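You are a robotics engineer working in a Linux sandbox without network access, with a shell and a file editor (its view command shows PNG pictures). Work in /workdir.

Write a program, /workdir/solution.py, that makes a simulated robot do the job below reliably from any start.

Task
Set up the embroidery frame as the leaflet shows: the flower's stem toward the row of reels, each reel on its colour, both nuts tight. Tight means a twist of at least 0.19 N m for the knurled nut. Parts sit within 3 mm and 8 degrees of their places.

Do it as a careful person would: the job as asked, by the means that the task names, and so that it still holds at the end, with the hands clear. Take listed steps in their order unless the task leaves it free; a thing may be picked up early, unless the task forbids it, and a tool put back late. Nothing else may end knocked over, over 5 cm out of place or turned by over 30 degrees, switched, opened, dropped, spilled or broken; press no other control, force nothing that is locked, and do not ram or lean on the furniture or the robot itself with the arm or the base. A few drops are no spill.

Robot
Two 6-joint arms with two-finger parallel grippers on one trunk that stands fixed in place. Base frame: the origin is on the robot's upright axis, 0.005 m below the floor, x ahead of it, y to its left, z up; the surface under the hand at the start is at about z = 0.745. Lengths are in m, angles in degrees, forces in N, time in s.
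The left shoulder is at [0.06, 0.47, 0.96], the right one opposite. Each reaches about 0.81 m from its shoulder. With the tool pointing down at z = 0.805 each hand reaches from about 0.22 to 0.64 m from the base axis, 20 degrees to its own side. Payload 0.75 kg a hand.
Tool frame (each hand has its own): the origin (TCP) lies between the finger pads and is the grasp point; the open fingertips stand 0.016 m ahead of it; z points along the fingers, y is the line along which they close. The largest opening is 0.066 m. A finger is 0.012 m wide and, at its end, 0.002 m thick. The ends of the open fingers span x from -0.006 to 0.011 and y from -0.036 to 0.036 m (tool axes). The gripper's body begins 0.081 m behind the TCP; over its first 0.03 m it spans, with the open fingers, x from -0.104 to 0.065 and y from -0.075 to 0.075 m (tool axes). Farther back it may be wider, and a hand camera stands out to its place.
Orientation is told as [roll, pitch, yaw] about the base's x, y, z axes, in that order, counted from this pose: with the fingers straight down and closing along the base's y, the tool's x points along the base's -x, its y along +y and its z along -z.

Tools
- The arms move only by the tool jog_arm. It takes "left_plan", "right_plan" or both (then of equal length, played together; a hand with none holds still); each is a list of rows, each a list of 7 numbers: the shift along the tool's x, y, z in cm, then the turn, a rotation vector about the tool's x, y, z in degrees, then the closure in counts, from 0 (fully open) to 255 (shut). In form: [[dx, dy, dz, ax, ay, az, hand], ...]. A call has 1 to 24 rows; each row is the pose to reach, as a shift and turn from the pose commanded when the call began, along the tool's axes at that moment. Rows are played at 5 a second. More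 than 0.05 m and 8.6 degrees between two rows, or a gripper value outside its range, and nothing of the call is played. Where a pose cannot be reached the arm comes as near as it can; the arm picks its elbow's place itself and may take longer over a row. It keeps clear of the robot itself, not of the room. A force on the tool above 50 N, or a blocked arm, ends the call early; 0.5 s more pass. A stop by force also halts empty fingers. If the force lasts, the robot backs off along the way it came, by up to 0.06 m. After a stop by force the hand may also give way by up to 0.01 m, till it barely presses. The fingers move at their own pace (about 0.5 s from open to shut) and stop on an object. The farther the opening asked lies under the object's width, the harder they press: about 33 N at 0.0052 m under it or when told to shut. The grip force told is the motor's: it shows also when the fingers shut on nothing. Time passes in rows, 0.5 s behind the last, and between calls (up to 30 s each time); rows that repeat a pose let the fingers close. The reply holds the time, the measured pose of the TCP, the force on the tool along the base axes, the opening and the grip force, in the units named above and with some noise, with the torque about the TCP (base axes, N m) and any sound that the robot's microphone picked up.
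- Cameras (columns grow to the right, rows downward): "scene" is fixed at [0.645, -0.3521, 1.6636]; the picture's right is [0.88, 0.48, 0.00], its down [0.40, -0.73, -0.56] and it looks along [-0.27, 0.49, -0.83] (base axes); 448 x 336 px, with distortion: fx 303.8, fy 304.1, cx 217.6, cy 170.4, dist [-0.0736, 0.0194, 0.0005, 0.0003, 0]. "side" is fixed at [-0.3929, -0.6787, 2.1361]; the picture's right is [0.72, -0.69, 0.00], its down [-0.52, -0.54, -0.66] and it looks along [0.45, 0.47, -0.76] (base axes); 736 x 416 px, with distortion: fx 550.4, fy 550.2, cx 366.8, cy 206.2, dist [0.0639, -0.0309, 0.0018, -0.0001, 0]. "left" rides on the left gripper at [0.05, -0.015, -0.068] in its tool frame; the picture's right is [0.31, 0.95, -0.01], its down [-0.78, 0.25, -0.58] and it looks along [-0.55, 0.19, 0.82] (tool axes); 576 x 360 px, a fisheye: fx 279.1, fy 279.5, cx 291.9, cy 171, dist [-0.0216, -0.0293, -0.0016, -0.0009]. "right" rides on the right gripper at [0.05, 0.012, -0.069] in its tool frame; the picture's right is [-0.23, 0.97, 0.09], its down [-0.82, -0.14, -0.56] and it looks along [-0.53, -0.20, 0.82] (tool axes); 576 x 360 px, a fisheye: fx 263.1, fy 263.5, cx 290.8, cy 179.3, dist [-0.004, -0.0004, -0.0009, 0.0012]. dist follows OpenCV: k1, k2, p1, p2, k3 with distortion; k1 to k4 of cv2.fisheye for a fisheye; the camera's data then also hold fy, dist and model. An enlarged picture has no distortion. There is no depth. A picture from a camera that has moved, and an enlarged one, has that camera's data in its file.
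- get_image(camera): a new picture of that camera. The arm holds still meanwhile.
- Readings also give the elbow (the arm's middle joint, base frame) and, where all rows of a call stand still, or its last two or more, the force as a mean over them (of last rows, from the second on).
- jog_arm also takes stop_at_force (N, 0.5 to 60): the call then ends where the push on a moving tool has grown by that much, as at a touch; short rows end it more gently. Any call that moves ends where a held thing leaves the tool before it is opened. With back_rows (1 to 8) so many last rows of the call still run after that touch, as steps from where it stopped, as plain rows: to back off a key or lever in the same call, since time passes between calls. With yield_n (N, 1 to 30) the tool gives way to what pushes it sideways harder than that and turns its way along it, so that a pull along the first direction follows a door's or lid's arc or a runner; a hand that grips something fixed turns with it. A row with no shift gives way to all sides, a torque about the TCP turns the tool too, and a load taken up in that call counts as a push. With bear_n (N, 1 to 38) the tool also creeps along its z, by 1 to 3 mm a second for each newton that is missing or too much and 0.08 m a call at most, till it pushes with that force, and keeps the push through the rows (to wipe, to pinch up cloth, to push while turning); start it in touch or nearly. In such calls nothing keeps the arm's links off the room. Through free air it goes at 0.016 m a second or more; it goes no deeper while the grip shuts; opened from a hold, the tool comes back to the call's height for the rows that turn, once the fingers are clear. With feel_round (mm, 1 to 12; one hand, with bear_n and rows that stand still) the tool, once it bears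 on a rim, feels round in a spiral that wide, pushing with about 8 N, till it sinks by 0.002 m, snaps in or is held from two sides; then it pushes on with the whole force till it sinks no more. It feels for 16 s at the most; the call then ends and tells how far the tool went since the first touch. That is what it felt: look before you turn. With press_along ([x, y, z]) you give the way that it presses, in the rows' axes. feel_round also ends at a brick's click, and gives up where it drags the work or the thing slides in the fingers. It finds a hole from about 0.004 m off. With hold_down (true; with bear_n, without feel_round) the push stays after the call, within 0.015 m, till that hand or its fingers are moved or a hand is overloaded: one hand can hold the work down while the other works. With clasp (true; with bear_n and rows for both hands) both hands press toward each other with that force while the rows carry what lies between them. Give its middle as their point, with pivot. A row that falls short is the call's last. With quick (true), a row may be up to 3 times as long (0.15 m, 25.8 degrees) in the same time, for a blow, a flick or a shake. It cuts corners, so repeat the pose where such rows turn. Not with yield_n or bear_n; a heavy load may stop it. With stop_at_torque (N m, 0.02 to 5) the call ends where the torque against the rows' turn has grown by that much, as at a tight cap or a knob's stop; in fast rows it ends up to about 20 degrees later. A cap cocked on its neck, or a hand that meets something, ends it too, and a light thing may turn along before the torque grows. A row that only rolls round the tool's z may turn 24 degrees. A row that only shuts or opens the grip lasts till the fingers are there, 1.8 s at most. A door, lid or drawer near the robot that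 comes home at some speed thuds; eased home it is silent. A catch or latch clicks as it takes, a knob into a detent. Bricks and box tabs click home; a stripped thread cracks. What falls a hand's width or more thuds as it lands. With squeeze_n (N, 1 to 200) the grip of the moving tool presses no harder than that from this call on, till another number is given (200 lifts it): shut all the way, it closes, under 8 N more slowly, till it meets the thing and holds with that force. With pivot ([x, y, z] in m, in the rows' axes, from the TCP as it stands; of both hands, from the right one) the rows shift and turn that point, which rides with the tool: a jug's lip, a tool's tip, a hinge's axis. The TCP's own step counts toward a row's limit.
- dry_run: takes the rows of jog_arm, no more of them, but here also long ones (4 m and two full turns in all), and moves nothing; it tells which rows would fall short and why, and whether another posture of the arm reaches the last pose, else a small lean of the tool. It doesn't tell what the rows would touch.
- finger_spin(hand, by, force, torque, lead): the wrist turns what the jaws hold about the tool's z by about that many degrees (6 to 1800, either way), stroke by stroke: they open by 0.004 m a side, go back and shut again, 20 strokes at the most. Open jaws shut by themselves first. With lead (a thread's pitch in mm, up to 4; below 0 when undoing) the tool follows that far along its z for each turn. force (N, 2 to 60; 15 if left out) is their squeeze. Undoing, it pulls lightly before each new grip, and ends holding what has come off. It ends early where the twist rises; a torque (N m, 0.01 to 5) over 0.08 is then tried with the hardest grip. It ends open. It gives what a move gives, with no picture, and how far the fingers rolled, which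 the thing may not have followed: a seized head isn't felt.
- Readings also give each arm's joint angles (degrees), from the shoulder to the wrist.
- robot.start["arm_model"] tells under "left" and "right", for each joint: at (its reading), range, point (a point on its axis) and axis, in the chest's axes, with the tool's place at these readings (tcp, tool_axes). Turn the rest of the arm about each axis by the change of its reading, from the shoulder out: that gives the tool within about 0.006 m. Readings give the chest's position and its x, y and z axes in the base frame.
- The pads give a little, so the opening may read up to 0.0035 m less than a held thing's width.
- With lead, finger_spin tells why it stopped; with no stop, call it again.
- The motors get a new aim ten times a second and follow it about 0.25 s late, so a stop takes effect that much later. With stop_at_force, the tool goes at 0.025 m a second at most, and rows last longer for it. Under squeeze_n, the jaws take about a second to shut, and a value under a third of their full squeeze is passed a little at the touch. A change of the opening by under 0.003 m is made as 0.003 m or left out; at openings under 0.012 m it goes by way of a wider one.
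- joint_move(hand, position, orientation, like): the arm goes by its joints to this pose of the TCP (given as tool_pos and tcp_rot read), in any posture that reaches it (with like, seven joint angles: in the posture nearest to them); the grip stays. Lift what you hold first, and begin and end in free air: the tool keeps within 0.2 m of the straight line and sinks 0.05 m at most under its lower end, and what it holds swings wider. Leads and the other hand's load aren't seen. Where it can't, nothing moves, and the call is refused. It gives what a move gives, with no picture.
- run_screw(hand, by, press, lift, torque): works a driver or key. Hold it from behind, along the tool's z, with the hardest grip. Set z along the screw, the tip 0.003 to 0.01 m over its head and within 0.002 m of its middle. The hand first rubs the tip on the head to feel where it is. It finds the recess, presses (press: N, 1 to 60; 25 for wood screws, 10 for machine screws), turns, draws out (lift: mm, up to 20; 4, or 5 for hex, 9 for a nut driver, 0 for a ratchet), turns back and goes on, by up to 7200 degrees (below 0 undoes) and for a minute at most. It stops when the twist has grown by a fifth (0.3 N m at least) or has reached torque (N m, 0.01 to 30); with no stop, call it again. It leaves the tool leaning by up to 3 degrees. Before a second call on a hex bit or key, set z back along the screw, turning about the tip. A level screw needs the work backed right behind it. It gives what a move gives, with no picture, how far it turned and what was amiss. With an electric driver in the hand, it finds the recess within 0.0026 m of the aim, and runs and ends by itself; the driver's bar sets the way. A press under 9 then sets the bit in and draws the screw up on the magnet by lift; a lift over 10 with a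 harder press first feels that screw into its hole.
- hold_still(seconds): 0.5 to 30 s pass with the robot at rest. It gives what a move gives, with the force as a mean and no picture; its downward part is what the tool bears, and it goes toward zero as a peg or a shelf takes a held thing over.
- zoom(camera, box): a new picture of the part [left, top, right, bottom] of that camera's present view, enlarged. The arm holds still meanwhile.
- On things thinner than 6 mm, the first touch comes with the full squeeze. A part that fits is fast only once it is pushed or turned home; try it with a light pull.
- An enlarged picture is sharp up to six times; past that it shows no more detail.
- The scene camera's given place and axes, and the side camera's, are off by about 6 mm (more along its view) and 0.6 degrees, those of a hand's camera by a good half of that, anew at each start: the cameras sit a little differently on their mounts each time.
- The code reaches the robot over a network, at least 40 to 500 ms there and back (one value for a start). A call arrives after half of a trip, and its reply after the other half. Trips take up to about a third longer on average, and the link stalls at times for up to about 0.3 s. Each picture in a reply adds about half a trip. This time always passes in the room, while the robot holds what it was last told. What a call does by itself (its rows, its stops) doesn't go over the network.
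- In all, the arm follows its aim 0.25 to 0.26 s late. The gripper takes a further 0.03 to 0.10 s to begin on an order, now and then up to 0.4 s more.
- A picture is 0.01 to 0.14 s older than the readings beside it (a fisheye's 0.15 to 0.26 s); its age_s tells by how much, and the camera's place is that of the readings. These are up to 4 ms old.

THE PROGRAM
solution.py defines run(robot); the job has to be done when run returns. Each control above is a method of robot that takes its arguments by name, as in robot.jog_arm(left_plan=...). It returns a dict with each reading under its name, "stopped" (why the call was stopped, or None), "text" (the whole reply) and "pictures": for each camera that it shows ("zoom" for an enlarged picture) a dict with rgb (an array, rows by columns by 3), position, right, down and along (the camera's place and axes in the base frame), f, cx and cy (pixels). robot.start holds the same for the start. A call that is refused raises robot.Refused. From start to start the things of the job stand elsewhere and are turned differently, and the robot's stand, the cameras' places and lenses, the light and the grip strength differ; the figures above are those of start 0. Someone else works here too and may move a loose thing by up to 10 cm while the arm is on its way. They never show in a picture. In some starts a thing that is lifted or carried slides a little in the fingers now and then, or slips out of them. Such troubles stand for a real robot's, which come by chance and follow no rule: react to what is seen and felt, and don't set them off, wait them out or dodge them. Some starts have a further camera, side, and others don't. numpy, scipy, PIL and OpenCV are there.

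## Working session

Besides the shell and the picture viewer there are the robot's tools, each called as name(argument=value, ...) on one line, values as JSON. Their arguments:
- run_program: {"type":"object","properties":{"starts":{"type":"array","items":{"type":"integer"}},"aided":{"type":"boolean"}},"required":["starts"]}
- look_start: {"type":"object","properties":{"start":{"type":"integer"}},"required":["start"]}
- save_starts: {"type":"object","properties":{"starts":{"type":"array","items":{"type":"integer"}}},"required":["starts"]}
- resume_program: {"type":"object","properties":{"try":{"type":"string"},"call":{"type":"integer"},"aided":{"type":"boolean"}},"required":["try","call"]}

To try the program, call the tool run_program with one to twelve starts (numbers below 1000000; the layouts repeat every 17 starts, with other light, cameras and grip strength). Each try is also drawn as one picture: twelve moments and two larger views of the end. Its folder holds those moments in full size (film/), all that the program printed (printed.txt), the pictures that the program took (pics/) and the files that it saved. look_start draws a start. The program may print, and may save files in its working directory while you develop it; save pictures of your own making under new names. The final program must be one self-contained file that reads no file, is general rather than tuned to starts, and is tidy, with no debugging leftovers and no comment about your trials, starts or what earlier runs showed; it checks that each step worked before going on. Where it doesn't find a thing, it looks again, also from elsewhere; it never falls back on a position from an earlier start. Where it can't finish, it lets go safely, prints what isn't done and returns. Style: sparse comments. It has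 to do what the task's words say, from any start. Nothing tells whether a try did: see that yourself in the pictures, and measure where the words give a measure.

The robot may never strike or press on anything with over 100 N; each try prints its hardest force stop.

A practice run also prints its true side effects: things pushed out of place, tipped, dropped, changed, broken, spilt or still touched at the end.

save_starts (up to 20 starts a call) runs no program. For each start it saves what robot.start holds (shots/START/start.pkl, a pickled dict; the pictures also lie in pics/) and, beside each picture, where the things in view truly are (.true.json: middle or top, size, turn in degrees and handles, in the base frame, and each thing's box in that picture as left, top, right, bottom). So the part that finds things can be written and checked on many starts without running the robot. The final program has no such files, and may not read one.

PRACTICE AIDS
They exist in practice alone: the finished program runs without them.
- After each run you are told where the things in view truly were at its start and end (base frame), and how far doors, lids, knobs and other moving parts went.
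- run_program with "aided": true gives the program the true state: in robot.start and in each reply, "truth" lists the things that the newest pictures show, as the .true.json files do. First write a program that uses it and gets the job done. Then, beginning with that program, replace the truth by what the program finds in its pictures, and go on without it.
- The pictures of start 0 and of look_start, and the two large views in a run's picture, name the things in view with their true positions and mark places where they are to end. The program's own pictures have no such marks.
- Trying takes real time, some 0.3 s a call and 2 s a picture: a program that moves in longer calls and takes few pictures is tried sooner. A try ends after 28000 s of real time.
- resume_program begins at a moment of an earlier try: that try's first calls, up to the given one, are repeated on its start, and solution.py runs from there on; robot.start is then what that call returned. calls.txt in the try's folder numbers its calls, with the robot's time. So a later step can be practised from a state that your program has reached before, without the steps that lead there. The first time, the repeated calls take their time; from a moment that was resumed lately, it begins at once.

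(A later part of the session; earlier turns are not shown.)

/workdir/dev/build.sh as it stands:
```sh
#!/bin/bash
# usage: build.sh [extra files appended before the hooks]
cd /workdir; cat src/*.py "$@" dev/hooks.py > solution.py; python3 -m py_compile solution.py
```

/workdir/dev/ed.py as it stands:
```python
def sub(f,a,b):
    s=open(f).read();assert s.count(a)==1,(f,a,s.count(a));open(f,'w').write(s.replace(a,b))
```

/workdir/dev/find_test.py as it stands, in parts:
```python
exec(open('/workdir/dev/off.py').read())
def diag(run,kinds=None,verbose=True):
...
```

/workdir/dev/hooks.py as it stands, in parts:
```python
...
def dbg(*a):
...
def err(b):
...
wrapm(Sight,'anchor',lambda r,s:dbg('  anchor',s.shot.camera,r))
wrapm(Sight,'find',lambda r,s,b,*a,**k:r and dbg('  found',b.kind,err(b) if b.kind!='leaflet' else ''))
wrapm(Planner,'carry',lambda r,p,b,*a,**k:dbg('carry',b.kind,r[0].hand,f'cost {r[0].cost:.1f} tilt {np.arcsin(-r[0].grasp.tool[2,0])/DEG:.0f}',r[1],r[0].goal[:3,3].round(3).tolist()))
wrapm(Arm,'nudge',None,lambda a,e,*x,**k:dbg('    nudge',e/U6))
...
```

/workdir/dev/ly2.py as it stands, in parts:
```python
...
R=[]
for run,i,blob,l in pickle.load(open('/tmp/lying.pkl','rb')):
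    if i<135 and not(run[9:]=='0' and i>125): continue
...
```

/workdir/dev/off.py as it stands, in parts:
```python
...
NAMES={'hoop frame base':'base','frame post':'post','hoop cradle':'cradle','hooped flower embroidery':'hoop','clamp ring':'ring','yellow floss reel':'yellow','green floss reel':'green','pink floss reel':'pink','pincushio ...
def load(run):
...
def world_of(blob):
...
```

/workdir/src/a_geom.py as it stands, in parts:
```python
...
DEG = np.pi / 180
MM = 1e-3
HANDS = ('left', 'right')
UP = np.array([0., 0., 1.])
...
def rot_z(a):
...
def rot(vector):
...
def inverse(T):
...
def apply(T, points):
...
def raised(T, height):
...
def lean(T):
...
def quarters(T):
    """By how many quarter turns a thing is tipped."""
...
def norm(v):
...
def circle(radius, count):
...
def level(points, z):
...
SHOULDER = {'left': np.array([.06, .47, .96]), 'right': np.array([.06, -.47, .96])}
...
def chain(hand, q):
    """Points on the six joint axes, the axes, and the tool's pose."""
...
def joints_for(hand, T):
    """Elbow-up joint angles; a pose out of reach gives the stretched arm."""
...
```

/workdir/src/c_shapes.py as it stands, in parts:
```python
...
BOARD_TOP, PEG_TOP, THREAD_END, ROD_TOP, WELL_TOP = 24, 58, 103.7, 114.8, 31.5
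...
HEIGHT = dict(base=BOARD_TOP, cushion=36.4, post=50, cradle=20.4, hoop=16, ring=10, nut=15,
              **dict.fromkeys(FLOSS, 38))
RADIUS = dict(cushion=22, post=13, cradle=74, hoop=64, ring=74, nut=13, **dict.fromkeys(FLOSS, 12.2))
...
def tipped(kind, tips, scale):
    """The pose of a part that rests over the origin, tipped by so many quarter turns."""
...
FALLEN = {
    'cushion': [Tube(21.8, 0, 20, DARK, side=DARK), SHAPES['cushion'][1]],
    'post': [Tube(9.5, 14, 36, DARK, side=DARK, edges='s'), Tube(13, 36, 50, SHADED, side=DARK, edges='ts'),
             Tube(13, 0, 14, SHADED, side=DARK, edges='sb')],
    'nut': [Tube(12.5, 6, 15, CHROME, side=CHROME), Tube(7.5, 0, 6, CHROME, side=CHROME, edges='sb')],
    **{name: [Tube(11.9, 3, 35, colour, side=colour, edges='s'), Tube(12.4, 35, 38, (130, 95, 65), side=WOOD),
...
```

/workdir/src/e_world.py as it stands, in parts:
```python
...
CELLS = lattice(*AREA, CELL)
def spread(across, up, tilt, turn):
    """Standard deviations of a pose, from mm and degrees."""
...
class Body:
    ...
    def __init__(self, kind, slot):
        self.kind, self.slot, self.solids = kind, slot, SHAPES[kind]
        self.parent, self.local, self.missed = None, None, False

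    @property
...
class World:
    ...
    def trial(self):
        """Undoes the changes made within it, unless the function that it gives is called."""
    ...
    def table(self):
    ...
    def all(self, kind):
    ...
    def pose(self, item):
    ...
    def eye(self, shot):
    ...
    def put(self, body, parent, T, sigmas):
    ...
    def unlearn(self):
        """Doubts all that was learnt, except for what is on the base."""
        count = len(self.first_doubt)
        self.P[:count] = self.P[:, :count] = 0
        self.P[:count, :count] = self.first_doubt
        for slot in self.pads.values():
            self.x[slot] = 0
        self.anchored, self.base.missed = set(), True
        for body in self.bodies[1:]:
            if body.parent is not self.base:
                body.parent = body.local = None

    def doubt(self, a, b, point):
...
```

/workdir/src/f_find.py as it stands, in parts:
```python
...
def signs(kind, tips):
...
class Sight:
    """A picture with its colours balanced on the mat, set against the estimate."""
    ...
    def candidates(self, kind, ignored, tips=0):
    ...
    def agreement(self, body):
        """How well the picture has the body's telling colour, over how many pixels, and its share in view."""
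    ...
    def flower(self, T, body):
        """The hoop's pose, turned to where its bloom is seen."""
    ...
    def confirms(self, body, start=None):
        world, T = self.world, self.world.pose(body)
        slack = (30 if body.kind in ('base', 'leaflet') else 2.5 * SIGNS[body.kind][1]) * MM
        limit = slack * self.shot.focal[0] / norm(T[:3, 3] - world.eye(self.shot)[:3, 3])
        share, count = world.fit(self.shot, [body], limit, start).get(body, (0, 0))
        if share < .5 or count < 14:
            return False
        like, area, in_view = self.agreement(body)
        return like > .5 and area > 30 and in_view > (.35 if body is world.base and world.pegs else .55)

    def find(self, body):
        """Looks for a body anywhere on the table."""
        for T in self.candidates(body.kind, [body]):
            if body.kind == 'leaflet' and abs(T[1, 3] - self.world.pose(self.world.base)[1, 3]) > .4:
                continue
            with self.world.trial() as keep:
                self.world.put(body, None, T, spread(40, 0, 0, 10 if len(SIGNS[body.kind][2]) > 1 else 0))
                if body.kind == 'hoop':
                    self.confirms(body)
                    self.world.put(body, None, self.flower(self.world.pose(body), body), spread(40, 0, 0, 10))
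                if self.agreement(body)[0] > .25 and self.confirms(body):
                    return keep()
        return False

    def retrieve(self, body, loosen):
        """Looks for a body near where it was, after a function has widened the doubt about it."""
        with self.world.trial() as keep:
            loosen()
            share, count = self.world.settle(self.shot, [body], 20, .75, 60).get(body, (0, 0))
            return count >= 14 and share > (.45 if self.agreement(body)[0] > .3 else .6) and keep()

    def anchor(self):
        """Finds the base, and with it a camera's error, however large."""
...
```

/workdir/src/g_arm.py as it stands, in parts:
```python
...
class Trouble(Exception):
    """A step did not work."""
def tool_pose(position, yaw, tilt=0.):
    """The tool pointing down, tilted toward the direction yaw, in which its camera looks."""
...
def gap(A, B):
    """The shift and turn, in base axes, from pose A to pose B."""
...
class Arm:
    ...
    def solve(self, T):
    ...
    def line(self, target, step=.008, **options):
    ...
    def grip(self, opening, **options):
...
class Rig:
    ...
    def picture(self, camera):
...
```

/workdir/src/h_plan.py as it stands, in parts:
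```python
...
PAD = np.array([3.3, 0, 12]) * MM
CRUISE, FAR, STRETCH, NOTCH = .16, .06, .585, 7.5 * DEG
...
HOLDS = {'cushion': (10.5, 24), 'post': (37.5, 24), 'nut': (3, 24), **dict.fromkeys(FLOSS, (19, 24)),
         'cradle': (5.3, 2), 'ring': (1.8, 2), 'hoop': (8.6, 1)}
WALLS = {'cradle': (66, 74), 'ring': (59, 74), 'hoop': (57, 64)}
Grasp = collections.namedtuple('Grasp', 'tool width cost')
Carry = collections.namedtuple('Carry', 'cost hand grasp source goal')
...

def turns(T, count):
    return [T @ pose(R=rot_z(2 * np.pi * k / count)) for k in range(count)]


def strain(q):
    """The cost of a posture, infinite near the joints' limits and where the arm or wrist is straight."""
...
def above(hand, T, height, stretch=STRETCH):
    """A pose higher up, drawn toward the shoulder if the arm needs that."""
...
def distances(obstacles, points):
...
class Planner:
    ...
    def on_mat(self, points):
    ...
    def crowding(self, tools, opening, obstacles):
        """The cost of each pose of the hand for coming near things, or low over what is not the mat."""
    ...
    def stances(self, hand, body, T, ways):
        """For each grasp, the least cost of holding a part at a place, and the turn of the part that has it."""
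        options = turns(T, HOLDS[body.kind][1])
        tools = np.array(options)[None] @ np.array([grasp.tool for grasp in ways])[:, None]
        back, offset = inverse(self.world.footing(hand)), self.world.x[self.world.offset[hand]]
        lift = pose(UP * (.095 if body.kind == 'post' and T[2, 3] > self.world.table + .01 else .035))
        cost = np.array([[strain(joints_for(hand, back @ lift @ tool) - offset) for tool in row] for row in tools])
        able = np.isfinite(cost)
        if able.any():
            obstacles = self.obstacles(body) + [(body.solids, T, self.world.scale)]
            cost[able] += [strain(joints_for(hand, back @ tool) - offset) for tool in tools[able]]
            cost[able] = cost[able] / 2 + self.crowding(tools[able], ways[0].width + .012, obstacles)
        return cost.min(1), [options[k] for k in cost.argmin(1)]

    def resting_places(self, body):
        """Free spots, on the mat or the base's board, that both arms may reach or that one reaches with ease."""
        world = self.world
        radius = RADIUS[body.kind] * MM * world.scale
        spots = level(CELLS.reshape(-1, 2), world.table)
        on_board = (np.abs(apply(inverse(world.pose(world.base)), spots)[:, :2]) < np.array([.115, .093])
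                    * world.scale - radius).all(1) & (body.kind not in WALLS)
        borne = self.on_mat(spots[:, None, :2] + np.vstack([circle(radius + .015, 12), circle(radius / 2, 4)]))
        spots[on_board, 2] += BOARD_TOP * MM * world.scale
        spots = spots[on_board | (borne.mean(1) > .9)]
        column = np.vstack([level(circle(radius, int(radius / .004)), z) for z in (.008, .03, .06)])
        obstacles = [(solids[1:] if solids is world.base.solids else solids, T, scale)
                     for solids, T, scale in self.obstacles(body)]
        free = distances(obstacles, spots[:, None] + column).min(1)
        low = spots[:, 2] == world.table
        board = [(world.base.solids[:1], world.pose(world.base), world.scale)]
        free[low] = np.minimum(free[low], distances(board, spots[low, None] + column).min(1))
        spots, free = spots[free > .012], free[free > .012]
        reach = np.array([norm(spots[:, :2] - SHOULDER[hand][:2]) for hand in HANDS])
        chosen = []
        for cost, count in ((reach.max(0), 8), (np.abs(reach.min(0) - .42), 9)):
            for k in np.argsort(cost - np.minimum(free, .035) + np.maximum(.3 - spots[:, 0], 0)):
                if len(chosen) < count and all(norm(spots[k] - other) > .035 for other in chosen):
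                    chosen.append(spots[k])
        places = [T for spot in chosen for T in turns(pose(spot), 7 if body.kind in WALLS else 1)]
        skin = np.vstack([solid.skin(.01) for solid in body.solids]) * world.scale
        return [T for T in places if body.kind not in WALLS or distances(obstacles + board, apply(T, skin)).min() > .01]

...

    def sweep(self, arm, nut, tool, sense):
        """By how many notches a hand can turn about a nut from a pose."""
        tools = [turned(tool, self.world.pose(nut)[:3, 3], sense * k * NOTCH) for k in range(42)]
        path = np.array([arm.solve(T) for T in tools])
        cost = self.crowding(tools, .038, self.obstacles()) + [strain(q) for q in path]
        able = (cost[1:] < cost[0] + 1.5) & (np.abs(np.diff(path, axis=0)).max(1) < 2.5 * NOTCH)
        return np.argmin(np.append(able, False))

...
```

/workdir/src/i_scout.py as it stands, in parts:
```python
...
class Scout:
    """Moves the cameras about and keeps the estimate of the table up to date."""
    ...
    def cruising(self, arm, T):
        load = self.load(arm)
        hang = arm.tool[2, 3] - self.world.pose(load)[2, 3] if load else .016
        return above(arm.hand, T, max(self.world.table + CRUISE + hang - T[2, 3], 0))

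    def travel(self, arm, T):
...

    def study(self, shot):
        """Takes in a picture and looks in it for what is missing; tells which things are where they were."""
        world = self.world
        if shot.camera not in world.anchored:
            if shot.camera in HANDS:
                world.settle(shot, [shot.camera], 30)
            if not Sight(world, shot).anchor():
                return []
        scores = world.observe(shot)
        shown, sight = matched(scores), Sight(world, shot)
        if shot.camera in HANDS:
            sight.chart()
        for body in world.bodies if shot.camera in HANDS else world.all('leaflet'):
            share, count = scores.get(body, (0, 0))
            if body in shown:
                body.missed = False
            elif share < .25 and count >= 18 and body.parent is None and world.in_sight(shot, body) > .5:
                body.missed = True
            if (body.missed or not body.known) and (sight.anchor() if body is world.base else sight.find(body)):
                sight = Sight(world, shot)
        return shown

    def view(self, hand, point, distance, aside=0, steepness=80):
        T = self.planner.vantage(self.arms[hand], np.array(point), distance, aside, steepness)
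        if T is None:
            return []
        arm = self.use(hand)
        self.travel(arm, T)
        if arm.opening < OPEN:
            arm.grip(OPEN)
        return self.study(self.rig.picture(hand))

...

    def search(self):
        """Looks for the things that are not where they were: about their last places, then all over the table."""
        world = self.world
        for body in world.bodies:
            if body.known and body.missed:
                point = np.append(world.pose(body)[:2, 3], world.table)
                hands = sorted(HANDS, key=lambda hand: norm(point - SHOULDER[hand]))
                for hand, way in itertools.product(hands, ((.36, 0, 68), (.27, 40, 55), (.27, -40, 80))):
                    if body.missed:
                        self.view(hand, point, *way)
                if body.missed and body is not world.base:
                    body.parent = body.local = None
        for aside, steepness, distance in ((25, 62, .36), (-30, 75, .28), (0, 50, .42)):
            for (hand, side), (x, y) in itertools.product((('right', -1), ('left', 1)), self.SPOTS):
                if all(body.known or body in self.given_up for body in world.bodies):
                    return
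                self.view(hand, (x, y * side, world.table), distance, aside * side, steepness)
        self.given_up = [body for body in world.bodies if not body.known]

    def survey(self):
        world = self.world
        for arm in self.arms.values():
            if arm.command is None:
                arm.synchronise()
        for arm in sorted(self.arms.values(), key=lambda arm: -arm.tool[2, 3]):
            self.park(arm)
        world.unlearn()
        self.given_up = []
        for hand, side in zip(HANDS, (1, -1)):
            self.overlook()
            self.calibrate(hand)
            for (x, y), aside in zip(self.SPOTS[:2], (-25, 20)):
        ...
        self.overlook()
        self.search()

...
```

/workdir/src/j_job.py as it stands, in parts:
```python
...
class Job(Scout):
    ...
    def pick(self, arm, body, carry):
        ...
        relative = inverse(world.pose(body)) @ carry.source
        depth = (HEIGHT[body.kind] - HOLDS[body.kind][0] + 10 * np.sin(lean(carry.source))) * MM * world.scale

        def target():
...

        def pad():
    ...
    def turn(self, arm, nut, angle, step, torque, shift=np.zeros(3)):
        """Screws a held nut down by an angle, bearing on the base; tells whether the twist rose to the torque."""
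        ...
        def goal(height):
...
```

```bash
cd /workdir && export OMP_NUM_THREADS=1 OPENBLAS_NUM_THREADS=1 && python3 - <<'E'
import sys;sys.path.insert(0,'dev')
from ed import sub
f='src/f_find.py'
sub(f,"""        return like > .5 and area > 30 and in_view > (.35 if body is world.base and world.pegs else .55)
""","""        # Much in a room is as brown as a post.
        return (like > (.42 / share if body.kind == 'post' else .5) and area > 45
                and in_view > (.35 if body is world.base and world.pegs else .55))
""")
s=open(f).read();a=s.index("    def find(self, body):");b=s.index("    def retrieve(")
s=s[:a]+'''    def find(self, body, tips=0):
        """Looks for a body anywhere on the table, tipped by so many quarter turns."""
        world = self.world
        doubt = spread(40, 0, 0, 10 if len(signs(body.kind, tips)[2]) > 1 else 0)
        for T in self.candidates(body.kind, [body], tips):
            if body.kind == 'leaflet' and abs(T[1, 3] - world.pose(world.base)[1, 3]) > .4:
                continue
            if any(quarters(P) == tips and norm(gap(P, T)[:2]) < .015 for P in body.mirages):
                continue
            with world.trial() as keep:
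                world.put(body, None, T, doubt)
                if body.kind == 'hoop':
                    self.confirms(body)
                    world.put(body, None, self.flower(world.pose(body), body), doubt)
                if self.agreement(body)[0] > .25 and self.confirms(body):
                    return keep()
        return False

'''+s[b:];open(f,'w').write(s)
sub('src/e_world.py',"        self.parent, self.local, self.missed = None, None, False\n","        self.parent, self.local, self.missed, self.mirages = None, None, False, []\n")
f='src/i_scout.py'
sub(f,"    def study(self, shot):\n","    def study(self, shot, thorough=False):\n")
sub(f,"""            if (body.missed or not body.known) and (sight.anchor() if body is world.base else sight.find(body)):
                sight = Sight(world, shot)
""","""            if body.known and not body.missed:
                continue
            ways = 2 + (body.kind == 'cushion') if thorough and body.kind in FALLEN else 1
            if sight.anchor() if body is world.base else any(sight.find(body, tips) for tips in range(ways)):
                sight = Sight(world, shot)
""")
sub(f,"    def view(self, hand, point, distance, aside=0, steepness=80):","    def view(self, hand, point, distance, aside=0, steepness=80, thorough=False):")
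sub(f,"return self.study(self.rig.picture(hand))","return self.study(self.rig.picture(hand), thorough)")
s=open(f).read();a=s.index("    def search(self):");b=s.index("    def survey(")
s=s[:a]+'''    def trace(self, body):
        """Looks about a body's last place until a second view bears out where it is found."""
        world, former = self.world, self.world.pose(body)
        hands = sorted(HANDS, key=lambda hand: norm(former[:3, 3] - SHOULDER[hand]))
        for hand, way in itertools.product(hands, ((.36, 0, 68), (.27, -40, 80), (.27, 40, 55))):
            point = np.append(world.pose(body)[:2, 3], world.table)
            if body in self.view(hand, point, *way, thorough=True):
                return
        if body.missed and body is not world.base:
            body.mirages.append(world.pose(body))
            body.parent = body.local = None

    def search(self):
        """Looks for the things that are not where they were: about their last places, then all over the table."""
        world = self.world
        for body in world.bodies:
            if body.known and body.missed:
                self.trace(body)
        for aside, steepness, distance in ((25, 62, .36), (-30, 75, .28), (0, 50, .42)):
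            for (hand, side), (x, y) in itertools.product((('right', -1), ('left', 1)), self.SPOTS):
                wanted = [body for body in world.bodies if not body.known and body not in self.given_up]
                if not wanted:
                    return
                thorough = aside <= 0 or any(body.mirages for body in wanted)
                self.view(hand, (x, y * side, world.table), distance, aside * side, steepness, thorough)
                for body in wanted:
                    if thorough and body.known:
                        self.trace(body)
        self.given_up = [body for body in world.bodies if not body.known]

'''+s[b:];open(f,'w').write(s)
sub('src/e_world.py',"""            if body.parent is not self.base:
                body.parent = body.local = None
""","""            body.mirages = []
            if body.parent is not self.base:
                body.parent = body.local = None
""")
sub(f,"""        return above(arm.hand, T, max(self.world.table + CRUISE + hang - T[2, 3], 0))
""","""        rise = max(self.world.table + CRUISE + hang - T[2, 3], 0)
        for _ in range(12):
            q = arm.solve(above(arm.hand, T, rise))
            if q[4] > 119 * DEG:
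                T = pose(T[:3, 3], rot(-3 * DEG * chain(arm.hand, q)[1][4]) @ T[:3, :3])
        return above(arm.hand, T, rise)
""")

f='src/h_plan.py'
sub(f,'''def turns(T, count):''','''def tumbling_grasps(kind, scale):
    """Ways to hold a small part by its middle and tip it by a quarter turn."""
    middle = UP * HEIGHT[kind] * {'nut': .7, 'cushion': .4}.get(kind, .5) * MM * scale
    return [Grasp(tool_pose(middle, 0, (tilt + more) * DEG) @ pose(-PAD), 2 * RADIUS[kind] * MM * scale, 0)
            for tilt in (-18, 0, 22, 46, 50, 54) for more in range(0, 360, 90)]


def turns(T, count):''')
sub(f,"""        cost = np.array([[strain(joints_for(hand, back @ lift @ tool) - offset) for tool in row] for row in tools])
""","""        cost = np.array([[strain(joints_for(hand, back @ lift @ tool) - offset) if tool[2, 2] < -.55 else np.inf
                          for tool in row] for row in tools])
""")
s=open(f).read();a=s.index("    def resting_places(");b=s.index("    def sweep(")
s=s[:a]+'''    def resting_places(self, body, tips=0):
        """Free spots, on the mat or the base's board, that both arms may reach or that one reaches with ease."""
        world, wide = self.world, body.kind in WALLS
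        radius = max(RADIUS[body.kind], HEIGHT[body.kind] / 2 * tips) * MM * world.scale
        spots = level(CELLS.reshape(-1, 2), world.table)
        on_board = (np.abs(apply(inverse(world.pose(world.base)), spots)[:, :2]) < np.array([.115, .093])
                    * world.scale - radius).all(1) & (not wide and not tips)
        borne = self.on_mat(spots[:, None, :2] + np.vstack([circle(radius + .015, 12), circle(radius / 2, 4)]))
        spots[on_board, 2] += BOARD_TOP * MM * world.scale
        spots = spots[on_board | (borne.mean(1) > .9)]
        column = np.vstack([level(circle(radius, int(radius / .004)), z) for z in (.008, .03, .06)])
        obstacles = [(solids[1:] if solids is world.base.solids else solids, T, scale)
                     for solids, T, scale in self.obstacles(body)]
        free = distances(obstacles, spots[:, None] + column).min(1)
        low = spots[:, 2] == world.table
        board = [(world.base.solids[:1], world.pose(world.base), world.scale)]
        free[low] = np.minimum(free[low], distances(board, spots[low, None] + column).min(1))
        spots, free = spots[free > .012], free[free > .012]
        reach = np.array([norm(spots[:, :2] - SHOULDER[hand][:2]) for hand in HANDS])
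        chosen = []
        for cost, count in ((reach.max(0), 8), (np.abs(reach[0] - .45), 11), (np.abs(reach[1] - .45), 14)):
            for k in np.argsort(cost - np.minimum(free, .035) + np.maximum(.3 - spots[:, 0], 0)):
                if len(chosen) < count and all(norm(spots[k] - other) > .035 for other in chosen):
                    chosen.append(spots[k])
        places = [T @ tipped(body.kind, tips, world.scale)
                  for spot in chosen for T in turns(pose(spot), 7 if wide or tips else 1)]
        skin = np.vstack([solid.skin(.01) for solid in body.solids]) * world.scale
        return [T for T in places if not wide or distances(obstacles + board, apply(T, skin)).min() > .01]

    def carry(self, body, goal):
        """The next carry on a part's way to its goal, and whether it ends there. A fallen part is first stood up."""
        fallen = quarters(self.world.pose(body)) > 0
        ways = (tumbling_grasps if fallen else grasps)(body.kind, self.world.scale)
        own = np.array([grasp.cost for grasp in ways])

        def best(starts, ends):
            totals = {hand: starts[hand][0] + ends[hand][0] + own for hand in HANDS}
            hand = min(HANDS, key=lambda h: totals[h].min())
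            k = totals[hand].argmin()
            return Carry(totals[hand][k], hand, ways[k], starts[hand][1][k], ends[hand][1][k])

        def at(T):
            return {hand: self.stances(hand, body, T, ways) for hand in HANDS}

        start = at(self.world.pose(body))
        goals = [at(T) for T in (self.resting_places(body) if fallen else [])] or [at(goal)]
        first = min((best(start, end) for end in goals), key=lambda carry: carry.cost)
        cost, direct, detour = first.cost, not fallen, 3
        for T in self.resting_places(body, int(fallen)) if cost > detour * (1 + fallen) else ():
            middle = at(T)
            leg = best(start, middle)
            total = detour + .7 * leg.cost + min(best(middle, end).cost for end in goals)
            if total < cost:
                cost, first, direct = total, leg, False
        if not np.isfinite(cost):
            raise Trouble(f'no arm can carry the {body.kind}')
        return first, direct

'''+s[b:];open(f,'w').write(s)
f='src/j_job.py'
sub(f,"""        depth = (HEIGHT[body.kind] - HOLDS[body.kind][0] + 10 * np.sin(lean(carry.source))) * MM * world.scale
""","""        skin = apply(carry.source, np.vstack([solid.skin(.02) for solid in body.solids]) * world.scale)
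        depth = skin[:, 2].max() - apply(carry.source @ carry.grasp.tool, PAD)[2] + .005
""")
E
cat > dev/ly4.py <<'E'
# plans for every lying part in the final state of the drop runs
exec(open('/workdir/dev/off.py').read())
D=pickle.load(open('/tmp/lying.pkl','rb'));rng=np.random.default_rng(1)
for run in sys.argv[1:]:
    ds=[d for d in D if d[0]=='024_start'+run];w=world_of(ds[-1][2]);TR=[l[2]['truth'] for *_,l in ds if l[2].get('truth')][-1]
    for b in w.bodies:
        if b.kind in FALLEN: b.local=None
    for t in TR:
        k=NAMES.get(t['name'])
        if k in FALLEN and t['centre'][2]>.7:
            b=[b for b in w.all(k) if not b.known][0];w.put(b,None,pose([*t['centre'][:2],w.table],rot_z(t['yaw']*DEG))@tipped(k,round(t['tilt']/90),w.scale),np.zeros(6))
    P=Planner(w)
    for b in w.bodies:
        if b.known and quarters(w.pose(b)):
            print(run,b.kind,w.pose(b)[:2,3],quarters(w.pose(b)),end=': ')
            with w.trial():
                for _ in range(5):
                    t=time.time()
                    try: c,d=P.carry(b,np.eye(4))
                    except Trouble: print('NONE',end='');break
                    print(f'{c.hand} {c.cost:.1f} tilt {180-lean(c.source@c.grasp.tool)/DEG:.0f}/{180-lean(c.goal@c.grasp.tool)/DEG:.0f}',c.goal[:3,3],quarters(c.goal),f'{time.time()-t:.0f}s',end=' | ')
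                    w.put(b,None,c.goal,np.zeros(6))
                    if not quarters(c.goal): break
            print(flush=True)
E
(python3 dev/ly4.py 3 4 13 > /tmp/a.txt 2>&1 &  python3 dev/ly4.py 6 9 0 > /tmp/b.txt 2>&1; wait); cat /tmp/a.txt /tmp/b.txt
```

```text
3 cushion [ 0.36 -0.14] 2: right 0.4 tilt 50/40 [ 0.43 -0.22  0.76] 1 9s | right 0.6 tilt 46/44 [0.44 0.   0.76] 0 2s | 
3 pink [ 0.24 -0.05] 1: right 0.2 tilt 23/18 [ 0.3  -0.12  0.75] 1 9s | right 0.6 tilt 36/54 [0.43 0.   0.76] 0 2s | 
3 yellow [ 0.3  -0.03] 1: right 0.2 tilt 23/18 [ 0.3  -0.13  0.75] 1 9s | right 0.5 tilt 36/54 [0.43 0.   0.76] 0 2s | 
3 post [ 0.48 -0.25] 1: right 1.2 tilt 50/40 [ 0.3  -0.11  0.73] 0 2s | 
3 post [ 0.67 -0.22] 1: right 3.0 tilt 40/50 [0.43 0.   0.76] 0 2s | 
4 pink [ 0.26 -0.17] 1: right 0.3 tilt 23/18 [ 0.48 -0.25  0.75] 1 9s | right 1.4 tilt 36/54 [ 0.5  -0.38  0.74] 0 2s | 
4 yellow [ 0.28 -0.12] 1: right 0.2 tilt 18/18 [ 0.3  -0.12  0.75] 1 10s | right 1.1 tilt 36/54 [ 0.5  -0.38  0.74] 0 3s | 
13 pink [ 0.37 -0.17] 1: right 0.1 tilt 23/23 [ 0.41 -0.19  0.76] 1 8s | right 1.3 tilt 50/40 [ 0.51 -0.47  0.75] 0 2s | 
13 green [ 0.31 -0.07] 1: right 2.7 tilt 39/54 [ 0.44 -0.23  0.75] 0 2s | 
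13 post [0.3  0.21] 1: left 2.7 tilt 50/40 [0.5  0.38 0.75] 0 2s | 
6 post [ 0.34 -0.08] 1: left 0.3 tilt 15/0 [0.52 0.43 0.75] 1 9s | left 0.7 tilt 46/44 [0.42 0.2  0.76] 0 2s | 
6 post [ 0.56 -0.15] 1: right 0.4 tilt 15/15 [0.4  0.01 0.75] 1 9s | left 1.3 tilt 39/54 [0.51 0.46 0.73] 0 2s | 
6 nut [0.28 0.1 ] 1: left 0.3 tilt 15/0 [0.5  0.55 0.75] 1 8s | left 0.9 tilt 46/44 [0.42 0.2  0.76] 0 2s | 
6 nut [ 0.4  -0.23] 2: NONE
9 green [0.54 0.14] 1: left 0.5 tilt 18/18 [0.5  0.5  0.75] 1 8s | left 1.5 tilt 36/54 [0.38 0.01 0.76] 0 2s | 
9 yellow [ 0.5  -0.21] 1: right 0.4 tilt 22/22 [ 0.47 -0.3   0.75] 1 9s | right 0.8 tilt 36/54 [0.38 0.01 0.76] 0 3s | 
9 post [ 0.24 -0.1 ] 1: right 0.1 tilt 23/23 [ 0.47 -0.29  0.75] 1 10s | right 0.5 tilt 36/54 [ 0.48 -0.31  0.74] 0 3s | 
9 post [ 0.41 -0.21] 1: right 5.1 tilt 36/54 [ 0.51 -0.47  0.74] 0 2s | 
0 cushion [ 0.48 -0.18] 1: right 1.1 tilt 40/50 [ 0.5  -0.36  0.74] 0 2s | 
0 pink [ 0.45 -0.16] 1: right 0.2 tilt 15/15 [ 0.49 -0.37  0.76] 1 8s | right 1.9 tilt 36/54 [ 0.32 -0.11  0.74] 0 2s | 
0 green [ 0.38 -0.11] 1: right 5.8 tilt 36/54 [0.34 0.   0.74] 0 2s | 
0 post [ 0.43 -0.22] 1: NONE
```

```bash
cd /workdir && export OMP_NUM_THREADS=1 OPENBLAS_NUM_THREADS=1 && python3 - <<'E'
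import sys;sys.path.insert(0,'dev')
from ed import sub
f='src/h_plan.py'
s=open(f).read();a=s.index("def tumbling_grasps(");b=s.index("def turns(")
s=s[:a]+'''def tumbling_grasps(kind, scale):
    """Ways to hold a fallen part: by its ends, or by its middle to tip it by a quarter turn."""
    height, width = HEIGHT[kind] * MM * scale, 2 * RADIUS[kind] * MM * scale
    middle = UP * height * {'nut': .7, 'cushion': .4}.get(kind, .5)
    ends = [pose(UP * height / 2, rot([side * 90 * DEG, 0, 0])) for side in (-1, 1)]
    sides = [tool_pose(middle, 0, (tilt + more) * DEG) for tilt in (-18, 0, 22, 46, 50, 54) for more in range(0, 360, 90)]
    return [Grasp(T @ pose(-PAD), height, 1) for T in ends] + [Grasp(T @ pose(-PAD), width, 0) for T in sides]


'''+s[b:];open(f,'w').write(s)
sub(f,"""        able = np.isfinite(cost)
        if able.any():
            obstacles = self.obstacles(body) + [(body.solids, T, self.world.scale)]
            cost[able] += [strain(joints_for(hand, back @ tool) - offset) for tool in tools[able]]
            cost[able] = cost[able] / 2 + self.crowding(tools[able], ways[0].width + .012, obstacles)
""","""        obstacles = self.obstacles(body) + [(body.solids, T, self.world.scale)]
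        for width in {grasp.width for grasp in ways}:
            able = np.isfinite(cost) & [[grasp.width == width] for grasp in ways]
            if able.any():
                cost[able] += [strain(joints_for(hand, back @ tool) - offset) for tool in tools[able]]
                cost[able] = cost[able] / 2 + self.crowding(tools[able], width + .012, obstacles)
""")
sub(f,"& (not wide and not tips)","& (not wide and not quarters(world.pose(body)))")
E
python3 dev/ly4.py 0 9
cat > dev/x_slip.py <<'E'
# lets chosen parts fall once, soon after they are lifted, as a slip would
_travel=Scout.travel;SLIPPED=set()
def travel(self,arm,T):
    b=self.load(arm);w=self.world
    if b and b not in SLIPPED and b.kind in SLIP:
        SLIPPED.add(b);rng=np.random.default_rng(int(abs(w.scale)*1e6)+w.bodies.index(b))
        if rng.random()<SLIP[b.kind][0]:
            h=rng.uniform(.035,SLIP[b.kind][2]);a=SLIP[b.kind][1]*DEG;G=above(arm.hand,arm.tool,h-.029)
            for _ in range(30):
                G2=pose(G[:3,3],rot(rot_z(rng.uniform(0,7))[0]*a)@G[:3,:3])
                if np.isfinite(strain(arm.solve(raised(G2,.04)))) and np.isfinite(self.planner.crowding([G2],.04,self.planner.obstacles(b))[0]) and np.abs(arm.solve(G2)-arm.q).max()<1.3: G=G2;break
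            arm.line(G,.02);arm.grip(arm.width+.014);arm.grip(0);dbg('SLIP',b.kind,h)
            raise Trouble('injected slip')
    return _travel(self,arm,T)
Scout.travel=travel
E
cat > dev/x_s1.py <<'E'
SLIP={'pink':(.5,25,.06),'green':(.5,25,.06),'yellow':(.5,25,.06),'post':(.7,20,.08),'cushion':(1,0,.11)}
_steps=Job.steps;Job.steps=lambda s:_steps(s)[:6]
E
python3 - <<'E'
import sys;sys.path.insert(0,'/workdir/dev')
from ed import sub
sub('/workdir/dev/hooks.py',"r and dbg('  found',b.kind,err(b)","r and dbg('  found',b.kind,*a,err(b)")
sub('/workdir/dev/hooks.py',"r[1],r[0].goal[:3,3].round(3).tolist()))","r[1],r[0].goal[:3,3].round(3).tolist(),'tips',quarters(r[0].source),quarters(r[0].goal),f'w {r[0].grasp.width:.3f}'))")
E
dev/build.sh dev/x_slip.py dev/x_s1.py
```

```text
0 cushion [ 0.48 -0.18] 1: right 1.1 tilt 40/50 [ 0.5  -0.36  0.74] 0 2s | 
0 pink [ 0.45 -0.16] 1: right 0.2 tilt 15/15 [ 0.49 -0.37  0.76] 1 10s | right 1.9 tilt 36/54 [ 0.32 -0.11  0.74] 0 2s | 
0 green [ 0.38 -0.11] 1: right 5.8 tilt 36/54 [0.34 0.   0.74] 0 2s | 
0 post [ 0.43 -0.22] 1: right 1.3 tilt 30/0 [ 0.49 -0.38  0.76] 1 10s | right 1.0 tilt 36/54 [ 0.5  -0.55  0.74] 0 2s | 
9 green [0.54 0.14] 1: left 0.5 tilt 18/18 [0.5  0.5  0.75] 1 10s | left 2.1 tilt 36/54 [0.51 0.5  0.74] 0 2s | 
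9 yellow [ 0.5  -0.21] 1: right 0.4 tilt 22/22 [ 0.47 -0.3   0.75] 1 10s | right 1.7 tilt 50/40 [ 0.48 -0.31  0.74] 0 2s | 
9 post [ 0.24 -0.1 ] 1: right 0.1 tilt 23/23 [ 0.47 -0.29  0.75] 1 10s | right 0.5 tilt 36/54 [ 0.48 -0.31  0.74] 0 2s | 
9 post [ 0.41 -0.21] 1: right 5.1 tilt 36/54 [ 0.51 -0.47  0.74] 0 2s | 
```

run_program(starts=[1,2,5,7,8,10,116,105], aided=true)

```text
start 1: the program ran to its end; ended at 20 s after 9 calls; force stops 0; side effects: none; picture: runs/025_start1/film.png
truly, at the start (base frame, m): hoop frame base middle [0.494, 0.039, 0.806], turned -119.0 degrees; frame post middle [0.355, -0.245, 0.772], turned 156.0 degrees; frame post middle [0.255, -0.325, 0.772], turned -134.0 degrees; hoop cradle middle [0.51, 0.362, 0.756], turned -119.0 degrees; hooped flower embroidery middle [0.502, -0.223, 0.754], turned -71.0 degrees; clamp ring middle [0.731, 0.302, 0.751], turned 17.0 degrees; pink floss reel middle [0.34, -0.288, 0.765], turned 118.0 degrees; green floss reel middle [0.48, -0.384, 0.765], turned 94.0 degrees; yellow floss reel middle [0.298, -0.063, 0.765], turned -101.0 degrees; pincushion middle [0.385, -0.38, 0.765], turned 8.0 degrees; knurled nut middle [0.263, -0.22, 0.753], turned -66.0 degrees; knurled nut middle [0.34, -0.345, 0.753], turned 173.0 degrees; black thread cone middle [0.461, -0.56, 0.808], turned -163.0 degrees; blank card middle [0.231, -0.692, 0.758], turned -117.0 degrees; pattern card middle [0.481, -0.743, 0.758], turned -77.0 degrees
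truly, at the end (base frame, m): hoop frame base middle [0.494, 0.039, 0.806], turned -119.0 degrees; frame post middle [0.355, -0.245, 0.772], turned 156.0 degrees; frame post middle [0.255, -0.325, 0.772], turned -134.0 degrees; hoop cradle middle [0.51, 0.362, 0.756], turned -119.0 degrees; hooped flower embroidery middle [0.502, -0.223, 0.754], turned -71.0 degrees; clamp ring middle [0.731, 0.302, 0.751], turned 17.0 degrees; pink floss reel middle [0.34, -0.288, 0.765], turned 118.0 degrees; green floss reel middle [0.48, -0.384, 0.765], turned 94.0 degrees; yellow floss reel middle [0.298, -0.063, 0.765], turned -101.0 degrees; pincushion middle [0.385, -0.38, 0.765], turned 8.0 degrees; knurled nut middle [0.263, -0.22, 0.753], turned -66.0 degrees; knurled nut middle [0.34, -0.345, 0.753], turned 173.0 degrees; black thread cone middle [0.461, -0.56, 0.808], turned -163.0 degrees; blank card middle [0.231, -0.692, 0.758], turned -117.0 degrees
.py", line 2015, in g
    if after: after(r,*a,**k)
              ~~~~~^^^^^^^^^^
TypeError: <lambda>() takes 3 positional arguments but 4 were given

calls 9, real 18 s, cpu 5 s

start 2: the program ran to its end; ended at 21 s after 10 calls; force stops 0; side effects: none; picture: runs/025_start2/film.png
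truly, at the start (base frame, m): hoop frame base middle [0.48, -0.008, 0.79], turned -108.0 degrees; frame post middle [0.293, -0.093, 0.76], turned 7.0 degrees; frame post middle [0.206, -0.373, 0.76], turned 160.0 degrees; hoop cradle middle [0.377, 0.298, 0.747], turned -96.0 degrees; hooped flower embroidery middle [0.461, -0.249, 0.745], turned -171.0 degrees; clamp ring middle [0.725, 0.225, 0.742], turned -38.0 degrees; pink floss reel middle [0.34, -0.237, 0.755], turned -144.0 degrees; green floss reel middle [0.254, -0.276, 0.755], turned 14.0 degrees; yellow floss reel middle [0.45, -0.446, 0.755], turned 149.0 degrees; pincushion middle [0.427, -0.391, 0.754], turned -172.0 degrees; knurled nut middle [0.364, -0.399, 0.744], turned -169.0 degrees; knurled nut middle [0.27, -0.36, 0.744], turned 40.0 degrees; embroidery frame leaflet middle [0.677, -0.216, 0.87], turned -100.0 degrees
truly, at the end (base frame, m): hoop frame base middle [0.48, -0.008, 0.79], turned -108.0 degrees; frame post middle [0.293, -0.093, 0.76], turned 7.0 degrees; frame post middle [0.206, -0.373, 0.76], turned 160.0 degrees; hoop cradle middle [0.377, 0.298, 0.747], turned -96.0 degrees; hooped flower embroidery middle [0.461, -0.249, 0.745], turned -171.0 degrees; clamp ring middle [0.725, 0.225, 0.742], turned -38.0 degrees; pink floss reel middle [0.34, -0.237, 0.755], turned -144.0 degrees; green floss reel middle [0.254, -0.276, 0.755], turned 14.0 degrees; yellow floss reel middle [0.45, -0.446, 0.755], turned 149.0 degrees; pincushion middle [0.427, -0.391, 0.754], turned -172.0 degrees; knurled nut middle [0.364, -0.399, 0.744], turned -169.0 degrees; knurled nut middle [0.27, -0.36, 0.744], turned 40.0 degrees
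.py", line 2015, in g
    if after: after(r,*a,**k)
              ~~~~~^^^^^^^^^^
TypeError: <lambda>() takes 3 positional arguments but 4 were given

calls 10, real 17 s, cpu 6 s

start 5: the program ran to its end; ended at 22 s after 10 calls; force stops 0; side effects: none; picture: runs/025_start5/film.png
truly, at the start (base frame, m): hoop frame base middle [0.412, 0.07, 0.796], turned 172.0 degrees; frame post middle [0.41, -0.308, 0.761], turned -61.0 degrees; frame post middle [0.388, -0.146, 0.761], turned -18.0 degrees; hoop cradle middle [0.361, 0.332, 0.745], turned -106.0 degrees; hooped flower embroidery middle [0.513, -0.183, 0.743], turned -63.0 degrees; clamp ring middle [0.567, 0.362, 0.74], turned -46.0 degrees; green floss reel middle [0.397, -0.209, 0.755], turned 39.0 degrees; yellow floss reel middle [0.306, -0.108, 0.755], turned 176.0 degrees; pink floss reel middle [0.376, -0.371, 0.755], turned -121.0 degrees; pincushion middle [0.323, -0.287, 0.754], turned -2.0 degrees; knurled nut middle [0.396, -0.253, 0.743], turned 138.0 degrees; knurled nut middle [0.471, -0.3, 0.743], turned -12.0 degrees; embroidery frame leaflet middle [0.726, -0.061, 0.867], turned -90.0 degrees
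truly, at the end (base frame, m): hoop frame base middle [0.412, 0.07, 0.796], turned 172.0 degrees; frame post middle [0.41, -0.308, 0.761], turned -61.0 degrees; frame post middle [0.388, -0.146, 0.761], turned -18.0 degrees; hoop cradle middle [0.361, 0.332, 0.745], turned -106.0 degrees; hooped flower embroidery middle [0.513, -0.183, 0.743], turned -63.0 degrees; clamp ring middle [0.567, 0.362, 0.74], turned -46.0 degrees; green floss reel middle [0.397, -0.209, 0.755], turned 39.0 degrees; yellow floss reel middle [0.306, -0.108, 0.755], turned 176.0 degrees; pink floss reel middle [0.376, -0.371, 0.755], turned -121.0 degrees; pincushion middle [0.323, -0.287, 0.754], turned -2.0 degrees; knurled nut middle [0.396, -0.253, 0.743], turned 138.0 degrees; knurled nut middle [0.471, -0.3, 0.743], turned -12.0 degrees; black thread cone middle [0.499, -0.511, 0.796], turned -155.0 degrees; blank card middle [0.361, -0.663, 0.748], turned -81.0 degrees
.py", line 2015, in g
    if after: after(r,*a,**k)
              ~~~~~^^^^^^^^^^
TypeError: <lambda>() takes 3 positional arguments but 4 were given

calls 10, real 17 s, cpu 5 s

start 7: the program ran to its end; ended at 22 s after 10 calls; force stops 0; side effects: none; picture: runs/025_start7/film.png
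truly, at the start (base frame, m): hoop frame base middle [0.471, 0.04, 0.791], turned -102.0 degrees; frame post middle [0.43, -0.326, 0.759], turned 98.0 degrees; frame post middle [0.372, -0.151, 0.759], turned -13.0 degrees; hoop cradle middle [0.391, 0.332, 0.744], turned -96.0 degrees; hooped flower embroidery middle [0.504, -0.199, 0.742], turned -67.0 degrees; clamp ring middle [0.658, 0.327, 0.739], turned -174.0 degrees; green floss reel middle [0.272, -0.307, 0.753], turned 37.0 degrees; pink floss reel middle [0.337, -0.119, 0.753], turned -121.0 degrees; yellow floss reel middle [0.328, -0.185, 0.753], turned -130.0 degrees; pincushion middle [0.295, -0.231, 0.752], turned 2.0 degrees; knurled nut middle [0.283, -0.09, 0.741], turned 99.0 degrees; knurled nut middle [0.349, -0.278, 0.741], turned -170.0 degrees; embroidery frame leaflet middle [0.718, -0.057, 0.867], turned -96.0 degrees
truly, at the end (base frame, m): hoop frame base middle [0.471, 0.04, 0.791], turned -102.0 degrees; frame post middle [0.43, -0.326, 0.759], turned 98.0 degrees; frame post middle [0.372, -0.151, 0.759], turned -13.0 degrees; hoop cradle middle [0.391, 0.332, 0.744], turned -96.0 degrees; hooped flower embroidery middle [0.504, -0.199, 0.742], turned -67.0 degrees; clamp ring middle [0.658, 0.327, 0.739], turned -174.0 degrees; green floss reel middle [0.272, -0.307, 0.753], turned 37.0 degrees; pink floss reel middle [0.337, -0.119, 0.753], turned -121.0 degrees; yellow floss reel middle [0.328, -0.185, 0.753], turned -130.0 degrees; pincushion middle [0.295, -0.231, 0.752], turned 2.0 degrees; knurled nut middle [0.283, -0.09, 0.741], turned 99.0 degrees; knurled nut middle [0.349, -0.278, 0.741], turned -170.0 degrees; blank card middle [0.273, -0.67, 0.747], turned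 -85.0 degrees
.py", line 2015, in g
    if after: after(r,*a,**k)
              ~~~~~^^^^^^^^^^
TypeError: <lambda>() takes 3 positional arguments but 4 were given

calls 10, real 16 s, cpu 6 s

start 8: the program ran to its end; ended at 23 s after 10 calls; force stops 0; side effects: none; picture: runs/025_start8/film.png
truly, at the start (base frame, m): hoop frame base middle [0.463, 0.057, 0.808], turned -99.0 degrees; frame post middle [0.415, -0.317, 0.774], turned -176.0 degrees; frame post middle [0.388, -0.241, 0.774], turned 95.0 degrees; hoop cradle middle [0.4, 0.357, 0.758], turned -98.0 degrees; hooped flower embroidery middle [0.528, -0.195, 0.756], turned -105.0 degrees; clamp ring middle [0.592, 0.307, 0.753], turned -107.0 degrees; yellow floss reel middle [0.563, -0.357, 0.767], turned 157.0 degrees; green floss reel middle [0.288, -0.342, 0.767], turned 160.0 degrees; pink floss reel middle [0.406, -0.186, 0.767], turned 174.0 degrees; pincushion middle [0.393, -0.369, 0.767], turned 24.0 degrees; knurled nut middle [0.333, -0.174, 0.755], turned -129.0 degrees; knurled nut middle [0.351, -0.329, 0.755], turned 59.0 degrees; embroidery frame leaflet middle [0.739, -0.067, 0.88], turned -90.0 degrees
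truly, at the end (base frame, m): hoop frame base middle [0.463, 0.057, 0.808], turned -99.0 degrees; frame post middle [0.415, -0.317, 0.774], turned -176.0 degrees; frame post middle [0.388, -0.241, 0.774], turned 95.0 degrees; hoop cradle middle [0.4, 0.357, 0.758], turned -98.0 degrees; hooped flower embroidery middle [0.528, -0.195, 0.756], turned -105.0 degrees; clamp ring middle [0.592, 0.307, 0.753], turned -107.0 degrees; yellow floss reel middle [0.563, -0.357, 0.767], turned 157.0 degrees; green floss reel middle [0.288, -0.342, 0.767], turned 160.0 degrees; pink floss reel middle [0.406, -0.186, 0.767], turned 174.0 degrees; pincushion middle [0.393, -0.369, 0.767], turned 24.0 degrees; knurled nut middle [0.333, -0.174, 0.755], turned -129.0 degrees; knurled nut middle [0.351, -0.329, 0.755], turned 59.0 degrees; blank card middle [0.382, -0.673, 0.76], turned -89.0 degrees
.py", line 2015, in g
    if after: after(r,*a,**k)
              ~~~~~^^^^^^^^^^
TypeError: <lambda>() takes 3 positional arguments but 4 were given

calls 10, real 16 s, cpu 5 s

start 10: the program ran to its end; ended at 25 s after 10 calls; force stops 0; side effects: none; picture: runs/025_start10/film.png
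truly, at the start (base frame, m): hoop frame base middle [0.394, -0.106, 0.802], turned -90.0 degrees; frame post middle [0.39, -0.446, 0.771], turned -83.0 degrees; frame post middle [0.265, -0.34, 0.771], turned -64.0 degrees; hoop cradle middle [0.306, 0.207, 0.756], turned -78.0 degrees; hooped flower embroidery middle [0.52, -0.36, 0.754], turned -46.0 degrees; clamp ring middle [0.543, 0.224, 0.751], turned 48.0 degrees; yellow floss reel middle [0.545, -0.117, 0.765], turned 1.0 degrees; green floss reel middle [0.35, -0.276, 0.765], turned 51.0 degrees; pink floss reel middle [0.384, -0.337, 0.765], turned 27.0 degrees; pincushion middle [0.402, -0.278, 0.764], turned 87.0 degrees; knurled nut middle [0.387, -0.514, 0.754], turned -93.0 degrees; knurled nut middle [0.455, -0.492, 0.754], turned 178.0 degrees; pencil cup middle [0.68, 0.132, 0.794], turned -178.0 degrees; embroidery frame leaflet middle [0.695, -0.174, 0.879], turned -86.0 degrees
truly, at the end (base frame, m): hoop frame base middle [0.394, -0.106, 0.802], turned -90.0 degrees; frame post middle [0.39, -0.446, 0.771], turned -83.0 degrees; frame post middle [0.265, -0.34, 0.771], turned -64.0 degrees; hoop cradle middle [0.306, 0.207, 0.756], turned -78.0 degrees; hooped flower embroidery middle [0.52, -0.36, 0.754], turned -46.0 degrees; clamp ring middle [0.543, 0.224, 0.751], turned 48.0 degrees; yellow floss reel middle [0.545, -0.117, 0.765], turned 1.0 degrees; green floss reel middle [0.35, -0.276, 0.765], turned 51.0 degrees; pink floss reel middle [0.384, -0.337, 0.765], turned 27.0 degrees; pincushion middle [0.402, -0.278, 0.764], turned 87.0 degrees; knurled nut middle [0.387, -0.514, 0.754], turned -93.0 degrees; knurled nut middle [0.455, -0.492, 0.754], turned 178.0 degrees
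truly, parts that move: pink mailer right inner wall turns from 90 (shut) to 0 (open) degrees: 0 at the start, 0 to 0 on the way, 0 at the end
.py", line 2015, in g
    if after: after(r,*a,**k)
              ~~~~~^^^^^^^^^^
TypeError: <lambda>() takes 3 positional arguments but 4 were given

calls 10, real 22 s, cpu 6 s

start 116: the program ran to its end; ended at 22 s after 9 calls; force stops 0; side effects: none; picture: runs/025_start116/film.png
truly, at the start (base frame, m): hoop frame base middle [0.405, 0.166, 0.805], turned -89.0 degrees; frame post middle [0.339, -0.16, 0.772], turned -85.0 degrees; frame post middle [0.248, -0.085, 0.772], turned -98.0 degrees; hoop cradle middle [0.262, 0.444, 0.756], turned -94.0 degrees; hooped flower embroidery middle [0.478, -0.103, 0.754], turned -63.0 degrees; clamp ring middle [0.58, 0.434, 0.751], turned 39.0 degrees; yellow floss reel middle [0.224, -0.008, 0.765], turned 143.0 degrees; green floss reel middle [0.43, -0.231, 0.765], turned -125.0 degrees; pink floss reel middle [0.24, 0.081, 0.765], turned -117.0 degrees; pincushion middle [0.351, -0.051, 0.765], turned -86.0 degrees; knurled nut middle [0.225, -0.24, 0.754], turned -134.0 degrees; knurled nut middle [0.335, -0.27, 0.754], turned -113.0 degrees; embroidery frame leaflet middle [0.653, 0.059, 0.878], turned -89.0 degrees; grey thread cone middle [0.387, 0.673, 0.804], turned -76.0 degrees
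truly, at the end (base frame, m): hoop frame base middle [0.405, 0.166, 0.805], turned -89.0 degrees; frame post middle [0.339, -0.16, 0.772], turned -85.0 degrees; frame post middle [0.248, -0.085, 0.772], turned -98.0 degrees; hoop cradle middle [0.262, 0.444, 0.756], turned -94.0 degrees; hooped flower embroidery middle [0.478, -0.103, 0.754], turned -63.0 degrees; clamp ring middle [0.58, 0.434, 0.751], turned 39.0 degrees; yellow floss reel middle [0.224, -0.008, 0.765], turned 143.0 degrees; green floss reel middle [0.43, -0.231, 0.765], turned -125.0 degrees; pink floss reel middle [0.24, 0.081, 0.765], turned -117.0 degrees; pincushion middle [0.351, -0.051, 0.765], turned -86.0 degrees; knurled nut middle [0.225, -0.24, 0.754], turned -134.0 degrees; knurled nut middle [0.335, -0.27, 0.754], turned -113.0 degrees; blank card middle [0.308, -0.603, 0.759], turned -102.0 degrees; pattern card middle [0.561, -0.632, 0.759], turned -70.0 degrees
.py", line 2015, in g
    if after: after(r,*a,**k)
              ~~~~~^^^^^^^^^^
TypeError: <lambda>() takes 3 positional arguments but 4 were given

calls 9, real 20 s, cpu 6 s

start 105: the program ran to its end; ended at 23 s after 10 calls; force stops 0; side effects: none; picture: runs/025_start105/film.png
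truly, at the start (base frame, m): hoop frame base middle [0.436, 0.092, 0.792], turned -82.0 degrees; frame post middle [0.454, -0.301, 0.759], turned -130.0 degrees; frame post middle [0.634, -0.282, 0.759], turned -114.0 degrees; hoop cradle middle [0.306, 0.342, 0.744], turned -66.0 degrees; hooped flower embroidery middle [0.57, -0.125, 0.741], turned -47.0 degrees; clamp ring middle [0.598, 0.41, 0.738], turned 45.0 degrees; pink floss reel middle [0.293, -0.003, 0.753], turned -71.0 degrees; green floss reel middle [0.517, -0.309, 0.753], turned 152.0 degrees; yellow floss reel middle [0.312, -0.061, 0.753], turned -66.0 degrees; pincushion middle [0.406, -0.086, 0.752], turned -154.0 degrees; knurled nut middle [0.416, -0.253, 0.741], turned -148.0 degrees; knurled nut middle [0.353, -0.282, 0.741], turned -55.0 degrees; embroidery frame leaflet middle [0.725, 0.024, 0.866], turned -81.0 degrees
truly, at the end (base frame, m): hoop frame base middle [0.436, 0.092, 0.792], turned -82.0 degrees; frame post middle [0.454, -0.301, 0.759], turned -130.0 degrees; frame post middle [0.634, -0.282, 0.759], turned -114.0 degrees; hoop cradle middle [0.306, 0.342, 0.744], turned -66.0 degrees; hooped flower embroidery middle [0.57, -0.125, 0.741], turned -47.0 degrees; clamp ring middle [0.598, 0.41, 0.738], turned 45.0 degrees; pink floss reel middle [0.293, -0.003, 0.753], turned -71.0 degrees; green floss reel middle [0.517, -0.309, 0.753], turned 152.0 degrees; yellow floss reel middle [0.312, -0.061, 0.753], turned -66.0 degrees; pincushion middle [0.406, -0.086, 0.752], turned -154.0 degrees; knurled nut middle [0.416, -0.253, 0.741], turned -148.0 degrees; knurled nut middle [0.353, -0.282, 0.741], turned -55.0 degrees; grey thread cone middle [0.637, -0.394, 0.791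], turned -31.0 degrees; blank card middle [0.501, -0.677, 0.746], turned -72.0 degrees
.py", line 2015, in g
    if after: after(r,*a,**k)
              ~~~~~^^^^^^^^^^
TypeError: <lambda>() takes 3 positional arguments but 4 were given

calls 10, real 21 s, cpu 6 s
```

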